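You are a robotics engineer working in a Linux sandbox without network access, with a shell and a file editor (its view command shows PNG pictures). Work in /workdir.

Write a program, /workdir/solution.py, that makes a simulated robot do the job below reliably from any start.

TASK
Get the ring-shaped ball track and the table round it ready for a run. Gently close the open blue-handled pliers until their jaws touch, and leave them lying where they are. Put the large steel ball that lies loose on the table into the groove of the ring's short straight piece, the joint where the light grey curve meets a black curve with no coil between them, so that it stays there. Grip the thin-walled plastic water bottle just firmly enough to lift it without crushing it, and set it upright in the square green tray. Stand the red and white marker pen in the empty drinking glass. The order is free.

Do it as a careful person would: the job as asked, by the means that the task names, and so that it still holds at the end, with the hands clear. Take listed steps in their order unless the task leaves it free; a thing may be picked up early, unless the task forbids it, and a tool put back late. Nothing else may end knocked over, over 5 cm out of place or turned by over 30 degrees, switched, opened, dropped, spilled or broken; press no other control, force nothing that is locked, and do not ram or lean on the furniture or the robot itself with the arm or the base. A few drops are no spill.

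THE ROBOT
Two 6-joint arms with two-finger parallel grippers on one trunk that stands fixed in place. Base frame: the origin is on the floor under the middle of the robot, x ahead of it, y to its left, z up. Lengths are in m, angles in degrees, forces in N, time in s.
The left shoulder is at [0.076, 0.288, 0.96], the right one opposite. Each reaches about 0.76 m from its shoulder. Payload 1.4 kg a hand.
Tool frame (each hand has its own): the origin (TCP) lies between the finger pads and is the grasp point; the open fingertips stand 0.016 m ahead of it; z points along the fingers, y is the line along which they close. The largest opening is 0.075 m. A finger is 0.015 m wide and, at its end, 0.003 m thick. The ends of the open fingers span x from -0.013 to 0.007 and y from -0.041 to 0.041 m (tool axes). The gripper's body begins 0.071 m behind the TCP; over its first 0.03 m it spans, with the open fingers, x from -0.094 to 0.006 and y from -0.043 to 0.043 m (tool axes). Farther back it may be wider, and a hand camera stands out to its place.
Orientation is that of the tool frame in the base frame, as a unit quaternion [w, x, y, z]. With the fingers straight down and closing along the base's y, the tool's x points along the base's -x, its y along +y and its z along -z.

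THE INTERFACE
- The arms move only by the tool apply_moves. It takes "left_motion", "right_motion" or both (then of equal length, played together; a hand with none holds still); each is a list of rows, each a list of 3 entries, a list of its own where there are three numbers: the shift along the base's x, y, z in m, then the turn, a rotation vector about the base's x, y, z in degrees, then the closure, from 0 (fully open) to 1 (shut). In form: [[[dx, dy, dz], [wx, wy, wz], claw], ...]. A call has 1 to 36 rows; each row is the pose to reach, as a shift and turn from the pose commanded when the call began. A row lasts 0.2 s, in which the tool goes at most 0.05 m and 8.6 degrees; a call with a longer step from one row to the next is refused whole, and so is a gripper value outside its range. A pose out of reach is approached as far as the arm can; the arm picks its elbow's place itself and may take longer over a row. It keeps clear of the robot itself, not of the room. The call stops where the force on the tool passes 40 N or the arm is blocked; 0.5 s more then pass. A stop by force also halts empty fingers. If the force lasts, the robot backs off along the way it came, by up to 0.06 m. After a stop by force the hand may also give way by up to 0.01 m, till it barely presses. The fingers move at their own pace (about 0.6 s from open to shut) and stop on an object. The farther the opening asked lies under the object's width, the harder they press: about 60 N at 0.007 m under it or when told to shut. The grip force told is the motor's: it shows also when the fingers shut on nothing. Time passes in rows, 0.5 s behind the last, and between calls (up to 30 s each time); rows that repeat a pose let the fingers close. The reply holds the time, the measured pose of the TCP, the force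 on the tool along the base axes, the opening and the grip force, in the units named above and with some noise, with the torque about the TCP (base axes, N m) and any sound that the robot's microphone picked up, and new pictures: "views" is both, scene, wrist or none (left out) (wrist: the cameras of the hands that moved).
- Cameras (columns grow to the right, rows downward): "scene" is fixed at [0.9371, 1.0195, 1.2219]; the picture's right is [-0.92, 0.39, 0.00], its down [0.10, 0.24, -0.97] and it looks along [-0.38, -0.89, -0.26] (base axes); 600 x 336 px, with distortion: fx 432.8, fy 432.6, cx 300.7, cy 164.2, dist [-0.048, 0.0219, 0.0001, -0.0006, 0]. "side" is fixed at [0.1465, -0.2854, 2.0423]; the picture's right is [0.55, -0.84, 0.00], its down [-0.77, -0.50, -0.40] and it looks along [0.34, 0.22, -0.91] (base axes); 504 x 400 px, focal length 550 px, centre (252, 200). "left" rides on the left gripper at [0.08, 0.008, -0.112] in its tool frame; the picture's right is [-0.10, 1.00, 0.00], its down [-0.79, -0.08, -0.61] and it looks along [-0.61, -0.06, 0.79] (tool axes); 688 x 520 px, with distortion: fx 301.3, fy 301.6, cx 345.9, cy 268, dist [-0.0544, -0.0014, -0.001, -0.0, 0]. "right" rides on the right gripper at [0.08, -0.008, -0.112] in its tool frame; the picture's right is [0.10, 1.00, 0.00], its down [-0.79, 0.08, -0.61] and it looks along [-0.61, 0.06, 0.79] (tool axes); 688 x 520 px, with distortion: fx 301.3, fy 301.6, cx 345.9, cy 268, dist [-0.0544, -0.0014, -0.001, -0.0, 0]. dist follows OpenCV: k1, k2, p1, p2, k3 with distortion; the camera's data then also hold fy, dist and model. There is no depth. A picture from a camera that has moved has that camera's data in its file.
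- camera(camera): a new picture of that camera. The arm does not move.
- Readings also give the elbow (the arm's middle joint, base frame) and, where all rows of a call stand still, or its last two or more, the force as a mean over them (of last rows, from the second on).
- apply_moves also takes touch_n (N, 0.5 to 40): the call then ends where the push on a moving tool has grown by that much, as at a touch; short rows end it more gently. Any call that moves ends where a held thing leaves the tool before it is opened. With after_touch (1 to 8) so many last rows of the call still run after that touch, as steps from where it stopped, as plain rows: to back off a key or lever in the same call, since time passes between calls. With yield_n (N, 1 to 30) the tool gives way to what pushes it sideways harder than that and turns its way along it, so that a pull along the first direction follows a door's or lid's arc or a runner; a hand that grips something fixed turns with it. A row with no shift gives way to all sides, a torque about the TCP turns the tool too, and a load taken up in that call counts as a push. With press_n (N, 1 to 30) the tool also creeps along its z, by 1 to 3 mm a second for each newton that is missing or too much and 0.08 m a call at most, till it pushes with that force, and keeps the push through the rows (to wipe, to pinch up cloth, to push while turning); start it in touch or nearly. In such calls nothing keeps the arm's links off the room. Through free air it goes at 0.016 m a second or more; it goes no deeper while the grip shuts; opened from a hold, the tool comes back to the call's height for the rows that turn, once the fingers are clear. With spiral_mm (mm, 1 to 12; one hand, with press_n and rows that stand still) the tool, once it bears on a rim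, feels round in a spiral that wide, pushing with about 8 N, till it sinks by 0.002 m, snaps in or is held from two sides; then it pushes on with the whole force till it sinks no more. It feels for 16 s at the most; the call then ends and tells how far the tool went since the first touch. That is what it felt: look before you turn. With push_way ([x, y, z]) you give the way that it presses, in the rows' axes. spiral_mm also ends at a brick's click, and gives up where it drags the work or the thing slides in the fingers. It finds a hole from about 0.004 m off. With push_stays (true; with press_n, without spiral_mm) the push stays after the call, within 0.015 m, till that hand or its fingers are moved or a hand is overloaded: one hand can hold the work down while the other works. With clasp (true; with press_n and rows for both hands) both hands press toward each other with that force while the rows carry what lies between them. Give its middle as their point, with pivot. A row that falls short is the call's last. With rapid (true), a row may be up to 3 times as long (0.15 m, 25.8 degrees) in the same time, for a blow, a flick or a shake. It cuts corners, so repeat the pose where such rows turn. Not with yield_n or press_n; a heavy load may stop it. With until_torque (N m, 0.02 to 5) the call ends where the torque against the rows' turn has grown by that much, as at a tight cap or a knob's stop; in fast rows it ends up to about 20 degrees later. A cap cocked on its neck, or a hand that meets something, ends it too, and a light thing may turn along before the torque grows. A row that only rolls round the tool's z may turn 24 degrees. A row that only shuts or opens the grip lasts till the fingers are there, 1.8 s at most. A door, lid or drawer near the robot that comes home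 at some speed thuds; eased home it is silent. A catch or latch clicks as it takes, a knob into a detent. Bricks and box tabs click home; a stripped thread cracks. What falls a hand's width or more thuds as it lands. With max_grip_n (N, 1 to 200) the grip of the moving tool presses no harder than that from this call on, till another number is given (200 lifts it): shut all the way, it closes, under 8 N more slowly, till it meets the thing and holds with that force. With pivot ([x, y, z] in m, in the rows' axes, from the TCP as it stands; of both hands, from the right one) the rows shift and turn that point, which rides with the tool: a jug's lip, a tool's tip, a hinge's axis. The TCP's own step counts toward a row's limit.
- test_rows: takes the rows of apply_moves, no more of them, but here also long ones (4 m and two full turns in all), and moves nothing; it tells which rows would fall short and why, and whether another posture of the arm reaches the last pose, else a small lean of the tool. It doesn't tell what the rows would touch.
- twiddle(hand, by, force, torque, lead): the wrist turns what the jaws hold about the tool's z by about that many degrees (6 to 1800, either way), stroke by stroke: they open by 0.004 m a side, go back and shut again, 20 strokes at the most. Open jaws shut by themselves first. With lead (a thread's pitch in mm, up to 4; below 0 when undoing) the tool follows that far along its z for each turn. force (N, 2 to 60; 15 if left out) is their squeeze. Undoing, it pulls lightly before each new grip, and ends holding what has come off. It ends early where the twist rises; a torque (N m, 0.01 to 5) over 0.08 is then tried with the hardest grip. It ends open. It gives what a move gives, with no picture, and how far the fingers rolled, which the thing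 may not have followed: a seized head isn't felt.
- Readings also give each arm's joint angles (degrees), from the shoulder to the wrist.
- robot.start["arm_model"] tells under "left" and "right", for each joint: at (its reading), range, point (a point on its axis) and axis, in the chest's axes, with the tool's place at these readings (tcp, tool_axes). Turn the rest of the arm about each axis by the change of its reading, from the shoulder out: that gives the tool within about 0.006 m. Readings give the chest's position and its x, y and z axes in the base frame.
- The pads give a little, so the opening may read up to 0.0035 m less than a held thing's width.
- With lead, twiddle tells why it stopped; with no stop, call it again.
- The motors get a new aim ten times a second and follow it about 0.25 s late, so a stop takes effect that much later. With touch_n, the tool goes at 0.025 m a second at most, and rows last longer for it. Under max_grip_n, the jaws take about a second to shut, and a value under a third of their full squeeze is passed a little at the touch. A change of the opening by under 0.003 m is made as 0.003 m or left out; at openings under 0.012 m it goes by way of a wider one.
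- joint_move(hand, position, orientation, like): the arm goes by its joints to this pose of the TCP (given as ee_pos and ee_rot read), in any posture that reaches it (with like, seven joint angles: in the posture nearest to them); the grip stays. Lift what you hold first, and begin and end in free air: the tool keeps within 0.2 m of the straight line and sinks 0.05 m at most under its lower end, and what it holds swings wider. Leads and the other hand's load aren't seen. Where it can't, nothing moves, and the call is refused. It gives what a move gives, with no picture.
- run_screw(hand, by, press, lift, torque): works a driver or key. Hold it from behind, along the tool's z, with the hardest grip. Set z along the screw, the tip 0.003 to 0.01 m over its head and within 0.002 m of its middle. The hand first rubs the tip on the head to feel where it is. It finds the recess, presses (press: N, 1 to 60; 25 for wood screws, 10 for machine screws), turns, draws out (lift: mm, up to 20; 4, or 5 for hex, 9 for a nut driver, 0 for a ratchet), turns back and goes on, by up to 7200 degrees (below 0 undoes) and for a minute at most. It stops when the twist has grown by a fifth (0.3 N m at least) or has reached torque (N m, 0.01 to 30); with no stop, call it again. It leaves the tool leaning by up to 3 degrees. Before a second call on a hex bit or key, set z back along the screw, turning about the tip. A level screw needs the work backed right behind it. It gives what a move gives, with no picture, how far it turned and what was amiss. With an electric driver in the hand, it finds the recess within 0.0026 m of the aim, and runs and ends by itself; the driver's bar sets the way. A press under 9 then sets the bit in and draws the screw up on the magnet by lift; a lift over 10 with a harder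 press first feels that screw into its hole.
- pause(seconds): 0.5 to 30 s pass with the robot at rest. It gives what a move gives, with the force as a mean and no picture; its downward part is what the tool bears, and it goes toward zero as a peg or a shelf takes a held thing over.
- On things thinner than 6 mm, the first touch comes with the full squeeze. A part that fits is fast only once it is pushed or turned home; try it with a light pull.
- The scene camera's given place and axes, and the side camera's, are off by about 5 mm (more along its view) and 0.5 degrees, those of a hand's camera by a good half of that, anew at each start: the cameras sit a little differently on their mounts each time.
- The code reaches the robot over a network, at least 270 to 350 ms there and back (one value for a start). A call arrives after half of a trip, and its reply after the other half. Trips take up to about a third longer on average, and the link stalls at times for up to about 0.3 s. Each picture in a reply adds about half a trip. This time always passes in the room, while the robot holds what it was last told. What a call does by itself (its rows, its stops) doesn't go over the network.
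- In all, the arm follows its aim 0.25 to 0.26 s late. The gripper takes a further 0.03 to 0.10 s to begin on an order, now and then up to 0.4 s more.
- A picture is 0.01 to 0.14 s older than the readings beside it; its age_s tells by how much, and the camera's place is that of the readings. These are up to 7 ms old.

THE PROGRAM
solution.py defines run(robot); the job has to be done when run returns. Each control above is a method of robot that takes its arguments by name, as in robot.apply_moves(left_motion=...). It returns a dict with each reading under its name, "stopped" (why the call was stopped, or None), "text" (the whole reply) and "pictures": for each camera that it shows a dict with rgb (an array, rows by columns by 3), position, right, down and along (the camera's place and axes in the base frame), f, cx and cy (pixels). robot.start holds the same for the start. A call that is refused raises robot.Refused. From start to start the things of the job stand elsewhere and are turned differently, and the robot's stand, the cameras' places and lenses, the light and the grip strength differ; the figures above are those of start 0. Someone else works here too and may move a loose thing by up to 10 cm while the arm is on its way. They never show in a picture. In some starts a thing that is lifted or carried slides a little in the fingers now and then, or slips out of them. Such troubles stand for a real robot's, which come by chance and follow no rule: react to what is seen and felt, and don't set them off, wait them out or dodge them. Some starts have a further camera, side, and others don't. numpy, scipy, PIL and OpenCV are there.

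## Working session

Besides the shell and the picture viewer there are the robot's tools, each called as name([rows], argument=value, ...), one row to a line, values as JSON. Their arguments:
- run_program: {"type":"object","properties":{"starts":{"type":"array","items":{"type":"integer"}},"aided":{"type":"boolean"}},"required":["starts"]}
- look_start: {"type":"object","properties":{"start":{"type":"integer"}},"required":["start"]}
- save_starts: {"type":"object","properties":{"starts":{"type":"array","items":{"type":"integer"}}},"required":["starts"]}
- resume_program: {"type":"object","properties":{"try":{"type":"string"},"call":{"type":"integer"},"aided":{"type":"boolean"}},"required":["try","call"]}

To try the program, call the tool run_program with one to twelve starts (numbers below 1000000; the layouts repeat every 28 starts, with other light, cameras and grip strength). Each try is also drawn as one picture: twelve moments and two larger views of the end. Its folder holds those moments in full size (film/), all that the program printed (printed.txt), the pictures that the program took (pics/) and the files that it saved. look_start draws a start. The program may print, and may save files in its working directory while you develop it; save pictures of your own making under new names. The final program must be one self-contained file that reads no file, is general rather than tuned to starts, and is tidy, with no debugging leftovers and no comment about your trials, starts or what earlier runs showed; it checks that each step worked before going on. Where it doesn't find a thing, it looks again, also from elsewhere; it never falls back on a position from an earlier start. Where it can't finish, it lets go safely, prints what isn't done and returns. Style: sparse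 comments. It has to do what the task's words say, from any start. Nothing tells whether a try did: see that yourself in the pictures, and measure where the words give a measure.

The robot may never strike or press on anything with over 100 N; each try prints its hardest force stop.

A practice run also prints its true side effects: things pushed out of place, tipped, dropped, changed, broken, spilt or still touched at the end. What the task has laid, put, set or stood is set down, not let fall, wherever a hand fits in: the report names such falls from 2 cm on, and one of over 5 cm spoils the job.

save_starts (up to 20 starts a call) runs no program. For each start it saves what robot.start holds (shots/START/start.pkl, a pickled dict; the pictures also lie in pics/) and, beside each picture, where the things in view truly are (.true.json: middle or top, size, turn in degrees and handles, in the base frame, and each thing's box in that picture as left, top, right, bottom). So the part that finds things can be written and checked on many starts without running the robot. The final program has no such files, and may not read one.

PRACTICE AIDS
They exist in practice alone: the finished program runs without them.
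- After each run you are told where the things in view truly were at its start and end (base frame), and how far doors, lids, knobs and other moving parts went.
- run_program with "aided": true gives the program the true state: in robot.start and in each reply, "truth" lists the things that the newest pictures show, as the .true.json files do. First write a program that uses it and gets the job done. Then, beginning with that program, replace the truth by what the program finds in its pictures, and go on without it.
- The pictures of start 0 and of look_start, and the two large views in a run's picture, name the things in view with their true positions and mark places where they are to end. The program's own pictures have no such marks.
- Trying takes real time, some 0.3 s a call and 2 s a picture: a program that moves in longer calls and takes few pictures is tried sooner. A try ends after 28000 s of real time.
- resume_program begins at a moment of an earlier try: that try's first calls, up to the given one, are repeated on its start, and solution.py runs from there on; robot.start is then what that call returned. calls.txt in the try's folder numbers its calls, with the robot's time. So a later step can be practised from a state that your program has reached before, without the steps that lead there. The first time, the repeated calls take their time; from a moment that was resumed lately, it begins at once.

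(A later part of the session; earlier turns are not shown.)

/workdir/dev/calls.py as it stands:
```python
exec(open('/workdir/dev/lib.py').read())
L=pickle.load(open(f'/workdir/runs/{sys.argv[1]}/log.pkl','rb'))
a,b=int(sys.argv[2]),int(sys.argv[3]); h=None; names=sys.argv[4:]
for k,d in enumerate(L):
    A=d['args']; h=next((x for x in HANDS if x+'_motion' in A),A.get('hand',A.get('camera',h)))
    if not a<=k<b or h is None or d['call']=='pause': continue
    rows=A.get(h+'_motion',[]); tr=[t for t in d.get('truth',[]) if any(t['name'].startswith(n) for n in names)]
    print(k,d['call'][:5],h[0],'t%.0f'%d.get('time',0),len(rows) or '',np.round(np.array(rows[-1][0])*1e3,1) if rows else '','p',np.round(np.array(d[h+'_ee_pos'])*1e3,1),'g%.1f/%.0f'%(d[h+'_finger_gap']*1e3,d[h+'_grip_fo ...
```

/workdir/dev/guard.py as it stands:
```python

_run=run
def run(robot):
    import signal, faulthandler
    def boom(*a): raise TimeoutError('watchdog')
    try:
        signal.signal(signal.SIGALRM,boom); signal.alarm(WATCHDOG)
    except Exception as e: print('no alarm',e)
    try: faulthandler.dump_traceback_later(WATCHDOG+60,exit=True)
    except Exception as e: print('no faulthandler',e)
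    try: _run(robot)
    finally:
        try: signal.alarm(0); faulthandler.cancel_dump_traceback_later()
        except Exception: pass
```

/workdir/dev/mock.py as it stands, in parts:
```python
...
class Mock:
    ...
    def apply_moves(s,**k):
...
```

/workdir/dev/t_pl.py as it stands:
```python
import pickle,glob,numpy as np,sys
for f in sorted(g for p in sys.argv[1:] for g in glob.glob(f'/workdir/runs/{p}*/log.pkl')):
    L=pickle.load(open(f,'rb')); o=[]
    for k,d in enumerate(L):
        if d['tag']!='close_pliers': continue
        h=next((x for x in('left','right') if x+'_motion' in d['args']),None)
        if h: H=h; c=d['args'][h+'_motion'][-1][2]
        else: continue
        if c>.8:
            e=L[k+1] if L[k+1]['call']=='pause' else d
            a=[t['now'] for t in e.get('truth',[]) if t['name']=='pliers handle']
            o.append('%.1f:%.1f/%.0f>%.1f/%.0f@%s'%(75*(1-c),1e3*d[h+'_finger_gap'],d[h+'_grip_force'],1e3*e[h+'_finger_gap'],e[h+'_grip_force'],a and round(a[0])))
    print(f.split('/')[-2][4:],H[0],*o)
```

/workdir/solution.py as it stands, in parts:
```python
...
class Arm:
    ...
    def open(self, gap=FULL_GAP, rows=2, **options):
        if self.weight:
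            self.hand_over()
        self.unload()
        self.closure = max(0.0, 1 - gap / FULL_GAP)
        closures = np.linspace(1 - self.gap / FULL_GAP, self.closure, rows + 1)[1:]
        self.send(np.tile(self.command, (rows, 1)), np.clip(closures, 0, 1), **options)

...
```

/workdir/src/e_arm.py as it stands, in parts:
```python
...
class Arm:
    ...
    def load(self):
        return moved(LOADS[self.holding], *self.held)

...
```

```bash
cd /workdir && cat src/f_job.py && ls runs | tail -30 && python3 dev/t_pl.py 035 033 | cut -c1-220
```

```text
# ---------------------------------------------------------------- the scene

SURVEY = np.array([[60, 5, 86, 81, -48, 86], [48, 43, 49, 51, -33, 105], [12, 22, 69, 47, 9, 107], [30, 0, 95, 65, 0, 0],
                   [35, 30, 60, 75, 0, -45], [21, 34, 56, 64, 23, -95], [9, -10, 121, 11, 28, -107]])
TRUNK = post(np.array([0, -0.4, 0]), np.array([0, 0.4, 0]), 0.12, 0.88)
PLACED = {"pen": ("standing pen", "glass", find_standing_pen), "ball": ("seated ball", "ring", find_seated_ball)}


class Job:
    def __init__(self, robot):
        self.robot, self.reading = robot, robot.start
        self.calibration, self.things = None, {}
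        self.on_table, self.doubted, self.slips = [], {}, Counter()
        self.arms = {hand: Arm(self, hand) for hand in HANDS}

    def call(self, name, **arguments):
        try:
            self.reading = getattr(self.robot, name)(**arguments)
        except self.robot.Refused as refusal:
            raise Failed(f"{name} was refused: {refusal}")
        return self.reading

    def thing(self, name):
        if name not in self.things:
            raise NoWay(f"no {name} in sight")
        return self.things[name]

    def solids(self, but=()):
        table = [] if "table" in but else [lambda points: points[..., 2] - self.calibration.table]
        return table + [TRUNK] + [solid for name, thing in self.things.items() if name not in but
                                  for solid in solids_of(name, thing)]

    def pictures_from(self, postures):
        views = []
        for arm in self.arms.values():
            arm.park()
        for arm in self.arms.values():
            for q in postures:
                arm.glide(np.linspace(arm.joints, mirrored(arm.hand, q), 24))
                views.append(arm.look())
            arm.glide(np.linspace(arm.joints, mirrored(arm.hand, PARK), 24))
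        return views

    def calibrate(self):
        for _ in range(3):
            self.calibration = None
            self.calibration = Calibration(self.pictures_from(SURVEY))
            if self.calibration.support > 400:
                break

    def look_round(self):
        """Finds all things anew, from further viewpoints if some are missing."""
        self.things = {}
        for postures in ([0, 1, 5], [2, 4], [0, 3, 6]):
            views = self.pictures_from(SURVEY[postures])
            if all([self.look_for(name, views) for name in KINDS]):
                break

    def look_for(self, name, views):
        placed, holder, find_placed = PLACED.get(name, (name, None, None))
        if name in self.things or placed in self.things:
            return True
        if name in ("ring", "ball") and "bottle" in self.things:
            views = [view.behind(moved(LOADS["bottle"], self.things["bottle"].at, np.eye(3))) for view in views]
        if holder in self.things and (thing := find_placed(views, self.things[holder])):
            self.things[placed] = thing
            return True

        def free(points):
            return np.min([solid(points + 0.004 * UP) for solid in self.solids(but=["table"])], 0) > 0.005

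        thing = find(name, views, np.array([0.6, 0, self.calibration.table]), 0.33, free if name == "ball" else None)
        if thing:
            self.things[name] = thing
            outline = circle(CURVE_RADIUS, 12) + [0, CURVE_RADIUS + STRAIGHT / 2] if name == "ring" else [(0, 0)]
            self.on_table += [thing.point(*point)[:2] for point in outline]
        return bool(thing)

    def doubt(self, name):
        """Whether a thing that does not show may have been moved; not so where it was missed and then found again."""
        at, before = self.thing(name).at, self.doubted.get(name, np.inf)
        self.doubted[name] = at
        return norm(at - before) > 0.01

    def see_close(self, name, view):
        """A thing as a close view shows it; fails if it seems to have been moved."""
        old = self.thing(name)
        new = find_close(name, view, old)
        if not new and self.doubt(name):
            raise Failed(f"no {name} at the known place")
        return new or old

    def confirm(self, name, view, p, r):
        """Finds a thing anew near its known place, and moves a pose along with it."""
        old, new = self.thing(name), self.see_close(name, view)
        self.things[name], turned = new, turn(2, new.yaw - old.yaw)
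        return new.at + turned @ (p - old.at), turned @ r

    def find_again(self, name, watcher):
        """Looks from two sides for a thing that someone has moved."""
        old, views = self.thing(name), []
        for _ in range(2):
            watcher.aim(old.at + np.c_[circle(0.12, 4), np.full(4, 0.04)], 58, unlike=views)
            views.append(watcher.look())
        new = find(name, views, old.at, 0.13)
        if not new:
            raise Failed(f"lost sight of the {name}")
        self.things[name] = new


# ---------------------------------------------------------------- picking up and putting down

HOVER = 0.06
CARRY = 0.045
SPARE = 0.018
BOTTLE_WEIGHT = 3.1


def cheapest(costs, what):
    if not np.isfinite(costs).any():
        raise NoWay(f"no way to {what}")
    return np.unravel_index(np.argmin(costs), np.shape(costs))


def over_table(job, centre, r, gap):
    """Tool positions that have a point between the fingers and the fingertips just over the table."""
    tips = grid([-0.008, 0.007], [-gap / 2 - 0.003, gap / 2 + 0.003], [0.016])
    depth = (centre[..., 2] + (r[..., 2, :] @ tips.T).min(-1) - job.calibration.table - 0.002) / r[..., 2, 2]
    return centre - depth[..., None] * r[..., 2]


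def rate_grips(arm, name, centre, r, width):
    return arm.rate(over_table(arm.job, centre, r, width + SPARE), r, HOVER * UP, width + SPARE, [name])


def come_down(arm, name, centre, r, width):
    """Brings the open fingers down round a point of a thing on the table, after a close look at it."""
    job, gap = arm.job, width + SPARE
    arm.open(gap)
    arm.approach(over_table(job, centre, r, gap) + HOVER * UP, r)
    centre, r = job.confirm(name, arm.look(), centre, r)
    p = over_table(job, centre, r, gap)
    arm.reach(p + 0.022 * UP, r)
    job.see_close(name, arm.look(refit=False))
    arm.lower(p, r)
    return centre, r


def pick_up(arm, name, centre, r, width):
    centre, r = come_down(arm, name, centre, r, width)
    arm.open(width + 0.006)
    arm.lower(over_table(arm.job, centre, r, width + 0.006), r)
    arm.squeeze(25)
    if not width - 0.005 < arm.gap < width + 0.004:
        raise Failed(f"the fingers missed the {name}")
    # The thing lines up with the pads; its x is taken toward the camera's side.
    r = arm.pose()[1]
    arm.job.thing(name).yaw = bearing(np.cross(UP, r[:, 1]))
    arm.hold(name)
    arm.back_out()


def free_places(job, name, thing):
    """Places and turns at which a thing would lie free, among the places where things have been seen."""
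    x, y, spin = grid(np.linspace(-0.24, 0.24, 17), np.linspace(-0.24, 0.24, 17), range(-180, 180, 15)).T
    at, yaw = thing.at + np.c_[x, y, 0 * x], thing.yaw + spin
    balls = moved(LOADS[name], at, turn(2, yaw))
    effort = 3 * np.hypot(x, y) + np.abs(spin) / 180
    among = Delaunay(job.on_table, qhull_options="QJ").find_simplex(balls[..., :2]).min(1) >= 0
    keep = np.flatnonzero(among | (effort < 0.01))
    room = clearance(balls[keep], job.solids(but=["table", name]))
    keep, room = keep[room > 0.005], room[room > 0.005]
    return at[keep], yaw[keep], effort[keep] + ramp(room, 0.025, 0.005)


def way_back(r):
    return -0.07 * unit(r[..., 2] * [1, 1, 0])


def lifted_pose(arm):
    """The hand's pose with the bottle at carrying height; outside the tray, it draws back a little to ease the arm."""
    job, (at, axes) = arm.job, arm.carried()
    p, r = arm.placing(np.r_[at[:2], job.calibration.table + CARRY], turn(2, bearing(axes[:, 0])))
    return p + 0.25 * way_back(r) * (norm(at - job.thing("tray").at) > 0.07), r


def put_down(arm, at, yaw, cost):
    """Sets the held thing down at the best of these places."""
    bottle, gap = arm.holding == "bottle", min(arm.gap + 0.014, FULL_GAP)
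    p, r = arm.placing(at, turn(2, yaw))
    k, = cheapest(cost + arm.rate(p, r, way_back(r) if bottle else HOVER * UP, gap), f"put the {arm.holding} down")
    p, r = p[k], r[k]
    if bottle:
        arm.hop(arm.solve(*lifted_pose(arm)), p, r, CARRY, BOTTLE_WEIGHT)
        arm.way_out = p + way_back(r), r
    else:
        arm.approach(p + HOVER * UP, r)
        arm.reach(p + 0.015 * UP, r, within=0.004, pace=0.2)
        arm.lower(p, r, within=0.002, tries=2)
    arm.open(gap, rows=4)
    arm.back_out()


def let_go(job):
    """Frees both hands after a mishap and takes them back."""
    for arm in job.arms.values():
        for _ in range(4):
            with suppress(Failed):
                if arm.holding:
                    arm.back_out()
                    put_down(arm, *free_places(job, arm.holding, arm.picked))
        with suppress(Failed):
            arm.open(arm.gap + 0.02, rows=4)
            arm.back_out()
    go_back(job)


def go_back(job):
    for arm in 2 * list(job.arms.values()):
        with suppress(NoWay):
            arm.errors = job.calibration.errors[arm.hand]
            arm.travel(mirrored(arm.hand, PARK))
033_start255588
033_start448467
033_start462241
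033_start516151
033_start634138
033_start648595
033_start721117
033_start830056
033_start900776
033_start947953
034_start28905
034_start43682
034_start442876
034_start516151
034_start571201
034_start721117
034_start814946
034_start860111
035_start137488
035_start272104
035_start277072
035_start283549
035_start284791
035_start354030
035_start433651
035_start519810
035_start57238
035_start785843
035_start798506
035_start962632
start179753 r 12.5:11.8/0>11.8/0@0 9.5:9.3/12>9.6/5@0
start255497 r 12.5:13.4/0>13.4/0@7 9.5:9.8/5>9.8/4@0
start255588 l 12.5:14.0/0>14.0/0@11 9.5:13.3/0>12.2/0@0 8.5:9.0/25>9.0/25@0
start448467 r 12.5:11.5/1>11.5/1@0 9.5:9.3/14>9.6/6@0
start462241 l 12.5:12.9/0>12.9/0@8 9.5:9.0/7>9.0/6@0
start516151 l 12.5:10.4/1>10.4/1@1 9.5:9.9/1>9.9/1@0 8.5:9.3/3>9.0/4@0
start634138 r 12.5:13.0/1>13.0/1@7 9.5:10.8/1>10.8/1@1 8.5:9.0/17>9.0/17@0
start648595 r 12.5:13.0/0>13.0/0@6 9.5:8.9/24>9.1/24@0
start721117 l 12.5:13.1/0>13.1/0@10 9.5:10.3/0>10.3/0@1 8.5:9.4/0>9.4/0@0 7.5:7.6/29>7.9/8@0
start830056 r 12.5:13.9/0>13.9/0@7 9.5:10.0/0>10.0/0@0 8.5:8.7/34>8.7/34@0
start900776 l 12.5:14.0/0>14.0/0@11 9.5:9.4/2>9.6/2@0 8.5:8.4/28>12.4/0@0 7.5:8.6/28>8.6/28@0
start947953 l 12.5:14.1/1>14.1/1@10 9.5:9.2/52>9.2/52@0
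start137488 l 12.5:10.3/1>10.3/1@0 9.5:9.5/9>9.5/10@0
start272104 l 12.5:10.4/0>10.4/0@0 9.5:10.4/0>10.4/0@0 8.5:9.0/4>8.1/35@0
start277072 r 12.5:11.4/6>11.4/6@0 9.5:11.4/6>11.4/6@0
start283549 r 12.5:14.3/1>14.3/1@11 9.5:9.2/24>9.2/24@0
start284791 r 12.5:12.9/0>12.9/0@5 9.5:9.2/22>9.2/22@0
start354030 r 12.5:12.0/1>12.0/1@2 9.5:9.9/7>9.9/7@0
start433651 l 12.5:11.9/1>11.9/1@0 9.5:9.5/7>9.5/6@0
start519810 r 12.5:11.8/1>11.8/1@0 9.5:9.3/15>10.2/1@0 8.5:9.0/24>9.0/24@0
start57238 r 12.5:14.2/1>14.2/1@12 9.5:10.1/0>10.1/0@0 8.5:10.1/0>10.1/0@0 7.5:8.4/23>8.4/23@0
start785843 r 12.5:11.0/1>11.0/1@0 9.5:8.6/12>9.6/0@0 8.5:8.6/18>12.5/0@0
start798506 r 12.5:13.2/1>13.2/1@6 9.5:10.1/9>10.1/8@0
start962632 r 12.5:11.8/7>11.8/7@0 9.5:11.5/7>11.5/7@0 8.5:11.5/7>11.5/7@0 7.5:11.5/7>11.5/7@0 6.5:11.5/7>11.5/7@0 5.5:11.5/7>11.5/7@0
```

```bash
cd /workdir && python3 dev/calls.py 035_start283549 85 135 2>&1 | cut -c1-200 | tail -55; cat dev/rec.py; cat dev/z5.py | head -40
```

```text
86 apply r t232 3 [-1.3 -7.8 -4.8] p [470.8 -12.1 791.7] g38.1/0 F [-6 -4  1]   
88 apply r t235 2 [0.2 3.9 0.8] p [471.9  -9.4 790.4] g38.1/0 F [4 2 0]   
90 apply r t238 3 [2.1 1.5 8.3] p [473.4  -9.7 793.4] g38.1/0 F [ 3  3 -1]   
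93 camer r t0   p [473.3  -9.8 793.3] g38.1/0 F [2 1 0]   
94 apply r t244 8 [  0.3   1.3 -26.9] p [475.8  -7.  776.2] g38.1/0 F [-1 -1  2]   
96 apply r t247 3 [-3.2 -2.2 -5.1] p [474.4  -7.9 771.8] g38.1/0 F [2 1 3]   
98 apply r t251 8 [0. 0. 0.] p [472.9 -10.1 771.1] g14.3/1 F [3 3 3]   
99 apply r t253 2 [0. 0. 0.] p [473.1  -9.9 771.2] g9.2/24 F [3 2 3]   
101 apply r t256 4 [0. 0. 0.] p [474.3  -7.9 771.4] g25.3/0 F [-1  0  3]   
102 apply r t259 10 [ 3.1 -0.3 72.1] p [471.2 -11.8 825.2] g25.3/0 F [-1  1 -2]   
103 apply r t263 19 [-157.  -382.9  197.7] p [ 319.3 -394.4 1033. ] g25.3/0 F [ 1  2 -1]   
104 joint l t264   p [ 316.9  393.  1032.1] g75.0/0 F [ 0 -1  0]   
105 joint r t266   p [ 318.9 -394.8 1032.7] g25.3/0 F [ 2 -1  2]   
106 apply r t267 2 [0. 0. 0.] p [ 319.1 -394.3 1032.4] g75.0/0 F [1 0 0]   
107 apply l t272 21 [ 43.5 -99.6  29.5] p [ 359.8  293.8 1059.4] g75.0/0 F [-4  3 -4]   
108 apply l t277 21 [ -13.5 -187.    66.7] p [ 346.7  108.1 1126.4] g75.0/0 F [ 1  3 -1]   
110 camer l t0   p [ 346.7  108.  1126.5] g75.0/0 F [-1  2 -2]   
111 apply l t283 11 [ 191.8 -146.5  -69.3] p [ 535.1  -37.7 1062.8] g75.0/0 F [-7  8 -3]   
113 camer l t0   p [ 535.1  -37.7 1062.9] g75.0/0 F [-5  4 -2]   
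114 apply l t290 19 [-23.2  60.1 -48.4] p [ 516.8   19.2 1004.1] g75.0/0 F [ 5 -5  2]   
115 apply l t295 19 [-32.7  -1.8  -3.4] p [ 483.2   17.7 1000.6] g75.0/0 F [-2  0 -2]   
116 apply l t300 19 [13.1  2.9 48.8] p [ 497.3   20.3 1048.4] g75.0/0 F [ 8 -3  2]   
118 camer l t0   p [ 497.2   20.2 1048.3] g75.0/0 F [ 3 -2  0]   
119 apply l t307 19 [-181.4  373.7  -22. ] p [ 317.8  395.2 1031.3] g75.0/0 F [2 0 1]   
120 apply r t312 21 [41.9 98.7 27.7] p [ 357.9 -295.1 1057.9] g75.0/0 F [ 0 -1  0]   
121 apply r t317 21 [-12.8 186.1  66.5] p [ 347.8 -110.8 1123.2] g75.0/0 F [-1 -3 -2]   
123 camer r t0   p [ 347.8 -110.7 1123.2] g75.0/0 F [-1 -2 -2]   
124 apply r t323 11 [191.4 149.4 -67.6] p [ 536.1   39.5 1062.1] g75.0/0 F [-1  1  1]   
126 camer r t0   p [ 536.1   39.4 1061.9] g75.0/0 F [-2 -1  0]   
127 apply r t330 19 [-22.5 -59.3 -48.7] p [ 516.4  -16.6 1001.8] g75.0/0 F [1 1 0]   
128 apply r t334 19 [-33.    1.2  -3.2] p [483.4 -16.9 998.6] g75.0/0 F [3 2 0]   
129 apply r t339 19 [12.7 -3.3 48.8] p [ 494.5  -19.8 1047.7] g75.0/0 F [4 2 0]   
131 camer r t0   p [ 494.8  -20.1 1047.7] g75.0/0 F [ 0  0 -2]   
132 apply r t346 19 [-179.7 -374.7  -21.3] p [ 317.6 -394.5 1033.2] g75.0/0 F [3 1 2]   
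133 apply l t352 2 [0. 0. 0.] p [ 316.5  396.4 1031.2] g36.0/0 F [2 0 2]   
134 apply l t357 18 [ 226.9 -306.1 -206.1] p [542.5  91.2 831.4] g36.0/0 F [-4  3  0]   

import pickle
class Rec:
    def __init__(s,robot):
        s.r=robot; s.Refused=robot.Refused; s.start=robot.start; s.log=[]; s.tag='start'; s.last=robot.start; s.keep('start',{},robot.start)
    def keep(s,name,args,rep):
        if 'left_ee_pos' in rep: s.last=rep
        d={k:v for k,v in s.last.items() if k.startswith(('left_','right_'))}
        d.update({k:v for k,v in rep.items() if k!='pictures'})
        d['pictures']={c:{k:(v if k!='rgb' else cv2.imencode('.png',v[...,::-1])[1]) for k,v in P.items()} for c,P in (rep.get('pictures') or {}).items() if c in HANDS}
        d['tag']=s.tag; d['call']=name; d['args']=args; s.log.append(d); return rep
    def __getattr__(s,name):
        return lambda **k: s.keep(name,k,getattr(s.r,name)(**k))
    def save(s): pickle.dump(s.log,open('log.pkl','wb'))
WATCHDOG=600
def restore2(b,run,k):
    job=Job(b); L=pickle.load(open(f'/workdir/runs/{run}/log.pkl','rb')); V=[]
    for d in L[:k]:
        A=d['args']
        for c,P in d['pictures'].items():
            if d['tag']=='view': P=dict(P); P['rgb']=cv2.imdecode(P['rgb'],1)[...,::-1]; V.append(View(c,P,d))
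        if d['call']=='joint_move': job.arms[A['hand']].command=from_reading(A['hand'],A['like'])
        for h,a in job.arms.items():
            if h+'_motion' in A:
                s,w,a.closure=A[h+'_motion'][-1]; p,r=forward(h,a.command); a.command=inverse(h,p+s,rotmat(np.radians(w))@r)
                if d.get('stopped'): a.command=from_reading(h,d[h+'_joint angles'])
    C=Calibration.__new__(Calibration); C.errors,C.table,P=pickle.load(open(f'/workdir/runs/{run}/cal.pkl','rb')); C.views=V[-14:]
    for v,(a,r) in zip(C.views,P): v.at,v.axes,v.errors=a,r,C.errors[v.hand]
    job.calibration=C
    for h,a in job.arms.items(): a.errors=C.errors[h]
    R=pickle.load(open(f'/workdir/runs/{run}/notes.pkl','rb'))['rounds']
    job.things={n:Thing(**t) for n,t in [r for r in R if r[0]<=k][-1][1].items()}
    for a in job.arms.values(): a.park()
    return job
def tru(job,name): return [(t.get('centre',t.get('top')),t.get('yaw')) for t in job.reading['truth'] if t['name']==name]
def show(f,arm,p): job=arm.job; print(f,np.round(job.reading['left_wrist_force']),np.round((arm.pose()[0]-p)*1e3,1),arm.gap,tru(job,'large steel ball'),tru(job,'straight track groove'))
def run(robot):
    import traceback
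    b=Rec(robot)
    try:
        job=restore2(b,*CASE); b.tag='press'
        try: press_ball(job)
        finally: go_back(job)
        b.tag='round'; job.look_round(); print({k:round(t.score,2) for k,t in job.things.items()})
    except Exception: traceback.print_exc()
    finally: b.save(); print([(k,d['stopped'][:70]) for k,d in enumerate(b.log) if d.get('stopped')])
```

```bash
cd /workdir && sed -n 94,101p runs/035_start283549/calls.txt | cut -c1-160
cat > dev/z8.py <<'EOF'
import numpy as np
WATCHDOG=420
def run(robot):
    H='right'; last=[robot.start]
    def go(gaps,**k):
        r=robot.apply_moves(**{H+'_motion':[[[0,0,0],[0,0,0],float(np.clip(1-g/75,0,1))] for g in gaps]},**k)
        a=[round(t['now']) for t in r.get('truth') or [] if t['name']=='pliers handle']
        s='%.1f/%.0f(%.1fs)%s'%(1e3*r[H+'_finger_gap'],r[H+'_grip_force'],r['time']-last[0]['time'],r.get('sound') or ''); last[0]=r
        return s+(str(a) if a and a!=[0] else '')
    for f in (1,2,3,5,7,10):
        print('shut',f,*[go([0],max_grip_n=f) for _ in range(5)]); go([22]*2)
    for f,end,n in ((2,9,12),(2,8,24),(2,7,24),(2,6,36),(5,8,24),(5,6,36),(200,8,24)):
        print('ramp',f,end,n,go(np.linspace(22,end,n),max_grip_n=f),go([end]),go([end])); go([22]*2)
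    for f,end in ((2,8),(2,5),(5,8),(5,5)):
        print('step',f,end,go([end],max_grip_n=f),go([end]),go([end])); go([22]*2)
EOF
cat dev/z8.py dev/guard.py > solution.py; python3 -c "import ast;ast.parse(open('solution.py').read())"
```

```text
94 243.7 s apply_moves
95 245.1 s pause
96 246.6 s apply_moves
97 247.9 s pause
98 250.7 s apply_moves
99 252.7 s apply_moves
100 254.1 s pause
101 255.7 s apply_moves
```

resume_program(try="035_start283549", call=97, aided=true)

```text
start 283549: the program ran to its end; ended at 395 s after 80 calls; force stops 0; side effects: none; picture: runs/036_start283549/film.png
truly, at the start (base frame, m): pliers handle middle [0.409, -0.009, 0.755], turned to 25.0 degrees (shut 0.0, open 30.0); large steel ball middle [0.542, 0.092, 0.759], turned -178.0 degrees; straight track groove top [0.655, 0.192, 0.791], turned -10.0 degrees; water bottle middle [0.772, 0.001, 0.856], turned 172.0 degrees; pin tray top [0.601, -0.163, 0.752], turned -135.0 degrees; marker pen middle [0.516, -0.064, 0.759], turned -135.0 degrees; rinsing glass middle [0.631, 0.052, 0.796], turned 21.0 degrees; coil lead middle [0.483, 0.424, 0.796]; steel ball middle [0.514, 0.376, 0.798], turned -135.0 degrees; taped coil middle [0.517, 0.4, 0.789], turned -98.0 degrees; speckled track curve middle [0.554, 0.266, 0.787], turned -135.0 degrees; long-nose pliers middle [0.446, 0.021, 0.755], turned -45.0 degrees; sensor wire middle [0.581, 0.366, 0.791]; sensor wire middle [0.581, 0.379, 0.792]; jumper wire middle [0.656, 0.385, 0.796]; sensor wire middle [0.46, 0.597, 0.754]
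truly, at the end (base frame, m): pliers handle middle [0.41, 0.004, 0.755], turned to -0.0 degrees (shut 0.0, open 30.0); large steel ball middle [0.542, 0.092, 0.759], turned -178.0 degrees; straight track groove top [0.655, 0.192, 0.791], turned -10.0 degrees; water bottle middle [0.772, 0.001, 0.856], turned 172.0 degrees; pin tray top [0.601, -0.163, 0.752], turned -135.0 degrees; marker pen middle [0.516, -0.064, 0.759], turned -135.0 degrees; rinsing glass middle [0.631, 0.052, 0.796], turned 21.0 degrees; long-nose pliers middle [0.44, 0.02, 0.755], turned -34.0 degrees; pin tray middle [0.601, -0.163, 0.76], turned -135.0 degrees; straight track piece middle [0.654, 0.187, 0.781], turned -10.0 degrees; speckled track curve middle [0.554, 0.266, 0.787], turned -135.0 degrees; steel ball middle [0.514, 0.376, 0.798], turned -135.0 degrees; taped coil middle [0.517, 0.4, 0.789], turned -98.0 degrees; lid middle [0.772, 0.001, 0.96], turned 172.0 degrees; sensor wire middle [0.46, 0.597, 0.754]; sensor wire middle [0.468, 0.597, 0.755]
truly, parts that move: pliers handle turns from 0 (shut) to 30 (open) degrees: 25 at the start, -0 to 25 on the way, -0 at the end
shut 1 9.7/6(3.6s) 9.7/5(1.7s) 9.7/6(1.6s) 9.7/6(1.6s) 9.7/5(1.6s)
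shut 2 10.0/3(1.9s) 10.0/3(1.1s) 10.0/4(1.0s) 10.0/3(1.1s) 10.0/3(1.1s)
shut 3 9.4/23(1.8s) 9.4/23(1.2s) 9.4/23(1.0s) 9.4/24(1.2s) 9.4/23(1.0s)
shut 5 9.4/23(1.8s) 9.4/23(1.1s) 9.4/23(1.1s) 9.4/23(1.1s) 9.4/23(1.1s)
shut 7 9.2/23(2.0s) 9.2/23(1.1s) 9.2/24(1.1s) 9.2/23(1.1s) 9.2/23(1.1s)
shut 10 9.2/23(2.3s) 9.2/23(1.1s) 9.2/23(1.1s) 9.2/23(1.1s) 9.2/23(1.1s)
ramp 2 9 12 9.5/9(9.0s) 9.5/10(1.1s) 9.5/9(1.0s)
ramp 2 8 24 10.4/1(5.7s) 10.4/1(1.1s) 10.4/2(1.0s)
ramp 2 7 24 9.7/6(5.7s) 9.7/6(1.0s) 9.7/6(1.1s)
ramp 2 6 36 10.0/4(8.1s) 10.0/3(1.1s) 10.0/4(1.1s)
ramp 5 8 24 9.7/9(6.2s) 9.7/9(1.1s) 9.7/9(1.1s)
ramp 5 6 36 10.2/4(8.1s) 10.2/4(1.0s) 10.2/4(1.1s)
ramp 200 8 24 9.5/14(6.4s) 9.5/14(1.2s) 9.5/14(1.0s)
step 2 8 9.7/12(1.7s) 10.0/5(1.1s) 10.0/5(1.0s)
step 2 5 9.2/42(1.9s) 10.0/6(1.1s) 10.0/6(1.1s)
step 5 8 9.9/10(1.7s) 9.9/8(1.1s) 9.9/8(1.1s)
step 5 5 9.2/42(1.9s) 9.9/8(1.1s) 9.9/9(1.0s)
```

```bash
cd /workdir && cat > dev/z8.py <<'EOF'
import numpy as np
WATCHDOG=500
def run(robot):
    H='right'; last=[robot.start]
    def go(gaps,**k):
        r=robot.apply_moves(**{H+'_motion':[[[0,0,0],[0,0,0],float(np.clip(1-g/75,0,1))] for g in gaps]},**k)
        a=[round(t['now']) for t in r.get('truth') or [] if t['name']=='pliers handle']
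        s='%.1f/%.0f%s'%(1e3*r[H+'_finger_gap'],r[H+'_grip_force'],r.get('sound') or ''); last[0]=r
        return s+(str(a) if a and a!=[0] else '')
    for f,end,n in ((2,5,36),(1,5,36),(4,5,36),(2,0,36),(2,3,36),(7,5,36)):
        o=[]
        for g in (22,23,24,21,20):
            o.append(go(np.linspace(g,end,n),max_grip_n=f)); go([22]*2)
        print('ramp',f,end,n,*o)
    for f in (1,1.5,2,2.5):
        o=[]
        for g in (22,25,30,38,20,16):
            go([g]*2); o.append(go([0],max_grip_n=f)+','+go([0]))
        print('shut',f,*o)
    go([22]*2)
EOF
cat dev/z8.py dev/guard.py > solution.py; python3 -c "import ast;ast.parse(open('solution.py').read())"
```

```text
(no output)
```

resume_program(try="035_start283549", call=97, aided=true)

```text
start 283549: the program ran to its end; ended at 714 s after 133 calls; force stops 0; side effects: none; picture: runs/037_start283549/film.png
truly, at the start (base frame, m): pliers handle middle [0.409, -0.009, 0.755], turned to 25.0 degrees (shut 0.0, open 30.0); large steel ball middle [0.542, 0.092, 0.759], turned -178.0 degrees; straight track groove top [0.655, 0.192, 0.791], turned -10.0 degrees; water bottle middle [0.772, 0.001, 0.856], turned 172.0 degrees; pin tray top [0.601, -0.163, 0.752], turned -135.0 degrees; marker pen middle [0.516, -0.064, 0.759], turned -135.0 degrees; rinsing glass middle [0.631, 0.052, 0.796], turned 21.0 degrees; coil lead middle [0.483, 0.424, 0.796]; steel ball middle [0.514, 0.376, 0.798], turned -135.0 degrees; taped coil middle [0.517, 0.4, 0.789], turned -98.0 degrees; speckled track curve middle [0.554, 0.266, 0.787], turned -135.0 degrees; long-nose pliers middle [0.446, 0.021, 0.755], turned -45.0 degrees; sensor wire middle [0.581, 0.366, 0.791]; sensor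 wire middle [0.581, 0.379, 0.792]; jumper wire middle [0.656, 0.385, 0.796]; sensor wire middle [0.46, 0.597, 0.754]
truly, at the end (base frame, m): pliers handle middle [0.408, 0.006, 0.755], turned to -0.0 degrees (shut 0.0, open 30.0); large steel ball middle [0.542, 0.092, 0.759], turned -178.0 degrees; straight track groove top [0.655, 0.192, 0.791], turned -10.0 degrees; water bottle middle [0.772, 0.001, 0.856], turned 172.0 degrees; pin tray top [0.601, -0.163, 0.752], turned -135.0 degrees; marker pen middle [0.516, -0.064, 0.759], turned -135.0 degrees; rinsing glass middle [0.631, 0.052, 0.796], turned 21.0 degrees; long-nose pliers middle [0.437, 0.022, 0.755], turned -33.0 degrees; pin tray middle [0.601, -0.163, 0.76], turned -135.0 degrees; straight track piece middle [0.654, 0.187, 0.781], turned -10.0 degrees; speckled track curve middle [0.554, 0.266, 0.787], turned -135.0 degrees; coil lead middle [0.483, 0.424, 0.796]; steel ball middle [0.514, 0.376, 0.798], turned -135.0 degrees; taped coil middle [0.517, 0.4, 0.789], turned -98.0 degrees; lid middle [0.772, 0.001, 0.96], turned 172.0 degrees; sensor wire middle [0.46, 0.597, 0.754]
truly, parts that move: pliers handle turns from 0 (shut) to 30 (open) degrees: 25 at the start, -0 to 25 on the way, -0 at the end
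ramp 2 5 36 8.7/35 9.4/6 9.4/6 8.8/22 9.5/6
ramp 1 5 36 9.5/6 10.9/1 9.5/5 9.7/4 10.0/2
ramp 4 5 36 8.8/34 9.0/18 9.4/7 9.4/4 9.4/6
ramp 2 0 36 9.5/4 8.7/32 9.4/6 9.5/5 9.5/5
ramp 2 3 36 9.5/6 9.5/6 9.4/6 8.7/36 9.4/5
ramp 7 5 36 8.8/30 8.8/18 9.2/8 8.5/22 9.0/8
shut 1 8.7/23,8.7/23 9.9/2,9.9/2 8.2/48,9.2/5 9.4/19,9.4/19 9.7/6,9.9/5 10.0/3,10.0/3
shut 1.5 10.2/1,10.4/2 9.0/24,9.0/24 8.8/42,9.7/6 9.5/41,10.2/6 10.0/5,10.0/6 10.5/2,10.5/2
shut 2 10.2/5,10.2/5 9.4/22,9.4/22 10.0/5,10.0/5 9.0/34,9.0/34 9.2/5,9.7/6 8.8/43,9.7/6
shut 2.5 10.0/3,10.0/2 9.7/5,9.7/4 9.4/6,9.4/6 9.4/18,9.4/18 9.7/7,9.9/6 10.0/3,10.0/3
```

```bash
cd /workdir && cat > /tmp/pl.py <<'EOF'
import pickle,glob,numpy as np,sys,cv2
L=pickle.load(open('/workdir/runs/035_start283549/log.pkl','rb'))
ims=[]
for k,d in enumerate(L[:104]):
    if d['tag']=='close_pliers':
        for c,P in d['pictures'].items():
            ims.append(cv2.imdecode(P['rgb'],1)); print(k,c)
print([t for t in L[93]['truth'] if 'plier' in t['name']])
im=np.hstack([cv2.resize(i[150:450,200:500],None,fx=2.3,fy=2.3,interpolation=cv2.INTER_CUBIC) for i in ims[:2]])
cv2.imwrite('/tmp/pl.png',im)
EOF
python3 /tmp/pl.py; grep -n "pliers" src/c_see.py src/d_solids.py | head -20
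```

```text
83 right
93 right
[{'name': 'pliers handle', 'centre': [0.409, -0.009, 0.755], 'moves': 'turns', 'axis': [0.0, 0.0, 1.0], 'pivot': [0.457, -0.007, 0.755], 'now': 25.0, 'shut_open': [0.0, 30.0]}, {'name': 'long-nose pliers', 'centre': [0.446, 0.021, 0.755], 'size': [0.14, 0.04, 0.014], 'yaw': -45.0, 'tilt': 0, 'foot_top_z': [0.748, 0.762]}]
src/c_see.py:124:def pliers_handles(opening):
src/c_see.py:129:def pliers_pattern(opening):
src/c_see.py:133:    for handle in pliers_handles(opening):
src/c_see.py:263:    "pliers": Kind({a: pliers_pattern(a) for a in (3, 14, 25)}, 360, 0.3,
src/c_see.py:264:                   fine={a: pliers_pattern(a) for a in range(-2, 33, 2)}),
src/d_solids.py:82:    handles = [[point(*handle[k]) for k in (0, 4, 7, -1)] for handle in pliers_handles(thing.opening)]
```

View /tmp/pl.png

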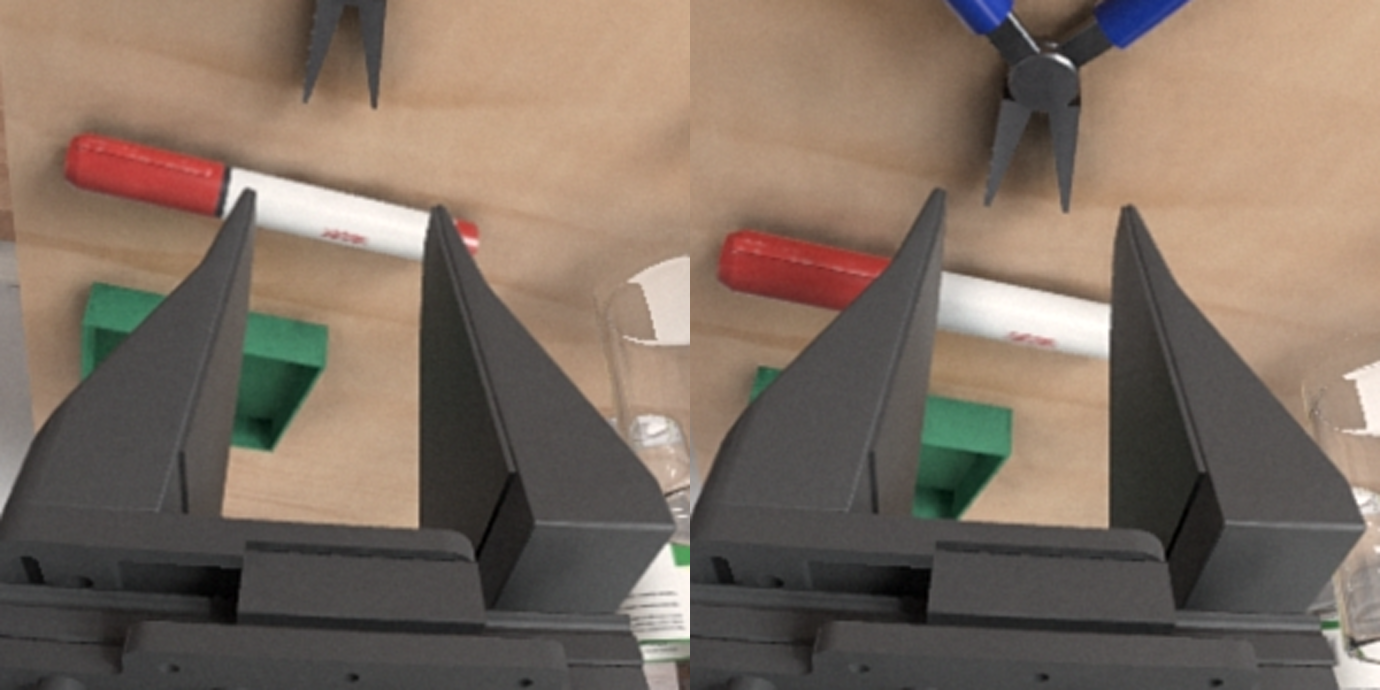

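```bash
cd /workdir && cat > dev/z8.py <<'EOF'
import numpy as np
WATCHDOG=600
def run(robot):
    H='right'; last=[robot.start]
    def go(gaps,**k):
        r=robot.apply_moves(**{H+'_motion':[[[0,0,0],[0,0,0],float(np.clip(1-g/75,0,1))] for g in gaps]},**k)
        a=[round(t['now']) for t in r.get('truth') or [] if t['name']=='pliers handle']
        s='%.1f/%.0f%s'%(1e3*r[H+'_finger_gap'],r[H+'_grip_force'],r.get('sound') or ''); last[0]=r
        return s+(str(a) if a and a!=[0] else '')
    for f,end,n in ((1,5,36),(1,7,36),(1,8,36),(1,9,36)):
        o=[]
        for g in (22,23,24,21,20,22.5,21.5,20.5,23.5,19):
            o.append(go(np.linspace(g,end,n),max_grip_n=f)); go([22]*2)
        print('ramp',f,end,n,*o)
    for f,end in ((1,8.5),(1,9.5),(7,9.5)):
        o=[]
        for g in (22,23,24,21,20,15,16,14):
            go([g]); o.append(go([end]*2,max_grip_n=f))
        print('step',f,end,*o)
    go([22]*2)
EOF
cat dev/z8.py dev/guard.py > solution.py; python3 -c "import ast;ast.parse(open('solution.py').read())"
```

```text
(no output)
```

resume_program(try="035_start283549", call=97, aided=true)

```text
start 283549: the program ran to its end; ended at 732 s after 129 calls; force stops 0; side effects: none; picture: runs/038_start283549/film.png
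truly, at the start (base frame, m): pliers handle middle [0.409, -0.009, 0.755], turned to 25.0 degrees (shut 0.0, open 30.0); large steel ball middle [0.542, 0.092, 0.759], turned -178.0 degrees; straight track groove top [0.655, 0.192, 0.791], turned -10.0 degrees; water bottle middle [0.772, 0.001, 0.856], turned 172.0 degrees; pin tray top [0.601, -0.163, 0.752], turned -135.0 degrees; marker pen middle [0.516, -0.064, 0.759], turned -135.0 degrees; rinsing glass middle [0.631, 0.052, 0.796], turned 21.0 degrees; coil lead middle [0.483, 0.424, 0.796]; steel ball middle [0.514, 0.376, 0.798], turned -135.0 degrees; taped coil middle [0.517, 0.4, 0.789], turned -98.0 degrees; speckled track curve middle [0.554, 0.266, 0.787], turned -135.0 degrees; long-nose pliers middle [0.446, 0.021, 0.755], turned -45.0 degrees; sensor wire middle [0.581, 0.366, 0.791]; sensor wire middle [0.581, 0.379, 0.792]; jumper wire middle [0.656, 0.385, 0.796]; sensor wire middle [0.46, 0.597, 0.754]
truly, at the end (base frame, m): pliers handle middle [0.41, 0.007, 0.755], turned to -0.0 degrees (shut 0.0, open 30.0); large steel ball middle [0.542, 0.092, 0.759], turned -178.0 degrees; straight track groove top [0.655, 0.192, 0.791], turned -10.0 degrees; water bottle middle [0.772, 0.001, 0.856], turned 172.0 degrees; pin tray top [0.601, -0.163, 0.752], turned -135.0 degrees; marker pen middle [0.516, -0.064, 0.759], turned -135.0 degrees; rinsing glass middle [0.631, 0.052, 0.796], turned 21.0 degrees; long-nose pliers middle [0.441, 0.021, 0.755], turned -38.0 degrees; pin tray middle [0.601, -0.163, 0.76], turned -135.0 degrees; straight track piece middle [0.654, 0.187, 0.781], turned -10.0 degrees; speckled track curve middle [0.554, 0.266, 0.787], turned -135.0 degrees; coil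 lead middle [0.483, 0.424, 0.796]; steel ball middle [0.514, 0.376, 0.798], turned -135.0 degrees; taped coil middle [0.517, 0.4, 0.789], turned -98.0 degrees; lid middle [0.772, 0.001, 0.96], turned 172.0 degrees; sensor wire middle [0.46, 0.597, 0.754]
truly, parts that move: pliers handle turns from 0 (shut) to 30 (open) degrees: 25 at the start, -0 to 25 on the way, -0 at the end
ramp 1 5 36 14.5/0 8.8/29 9.7/4 8.8/32 9.5/5 9.5/5 9.0/21 9.5/6 9.5/5 9.5/6
ramp 1 7 36 9.2/21 9.7/5 9.2/24 9.7/4 8.8/33 9.2/18 10.4/1 10.0/2 9.2/18 9.5/6
ramp 1 8 36 9.5/5 9.5/6 9.5/6 9.5/5 9.7/6 9.7/4 10.0/3 8.8/48 10.2/3 9.7/5
ramp 1 9 36 10.4/1 9.0/43 9.4/15 8.8/54 10.5/1 9.0/54 9.0/54 9.5/16 9.9/5 9.7/10
step 1 8.5 10.2/4 10.5/2 9.9/6 9.4/19 10.5/0 9.4/22 10.5/1 9.4/22
step 1 9.5 9.9/6 9.4/20 10.0/6 9.2/54 10.4/2 9.5/15 9.9/7 10.4/3
step 7 9.5 9.9/6 12.4/0 11.1/0 11.1/0 11.1/0 9.2/53 9.9/9 12.6/0
```

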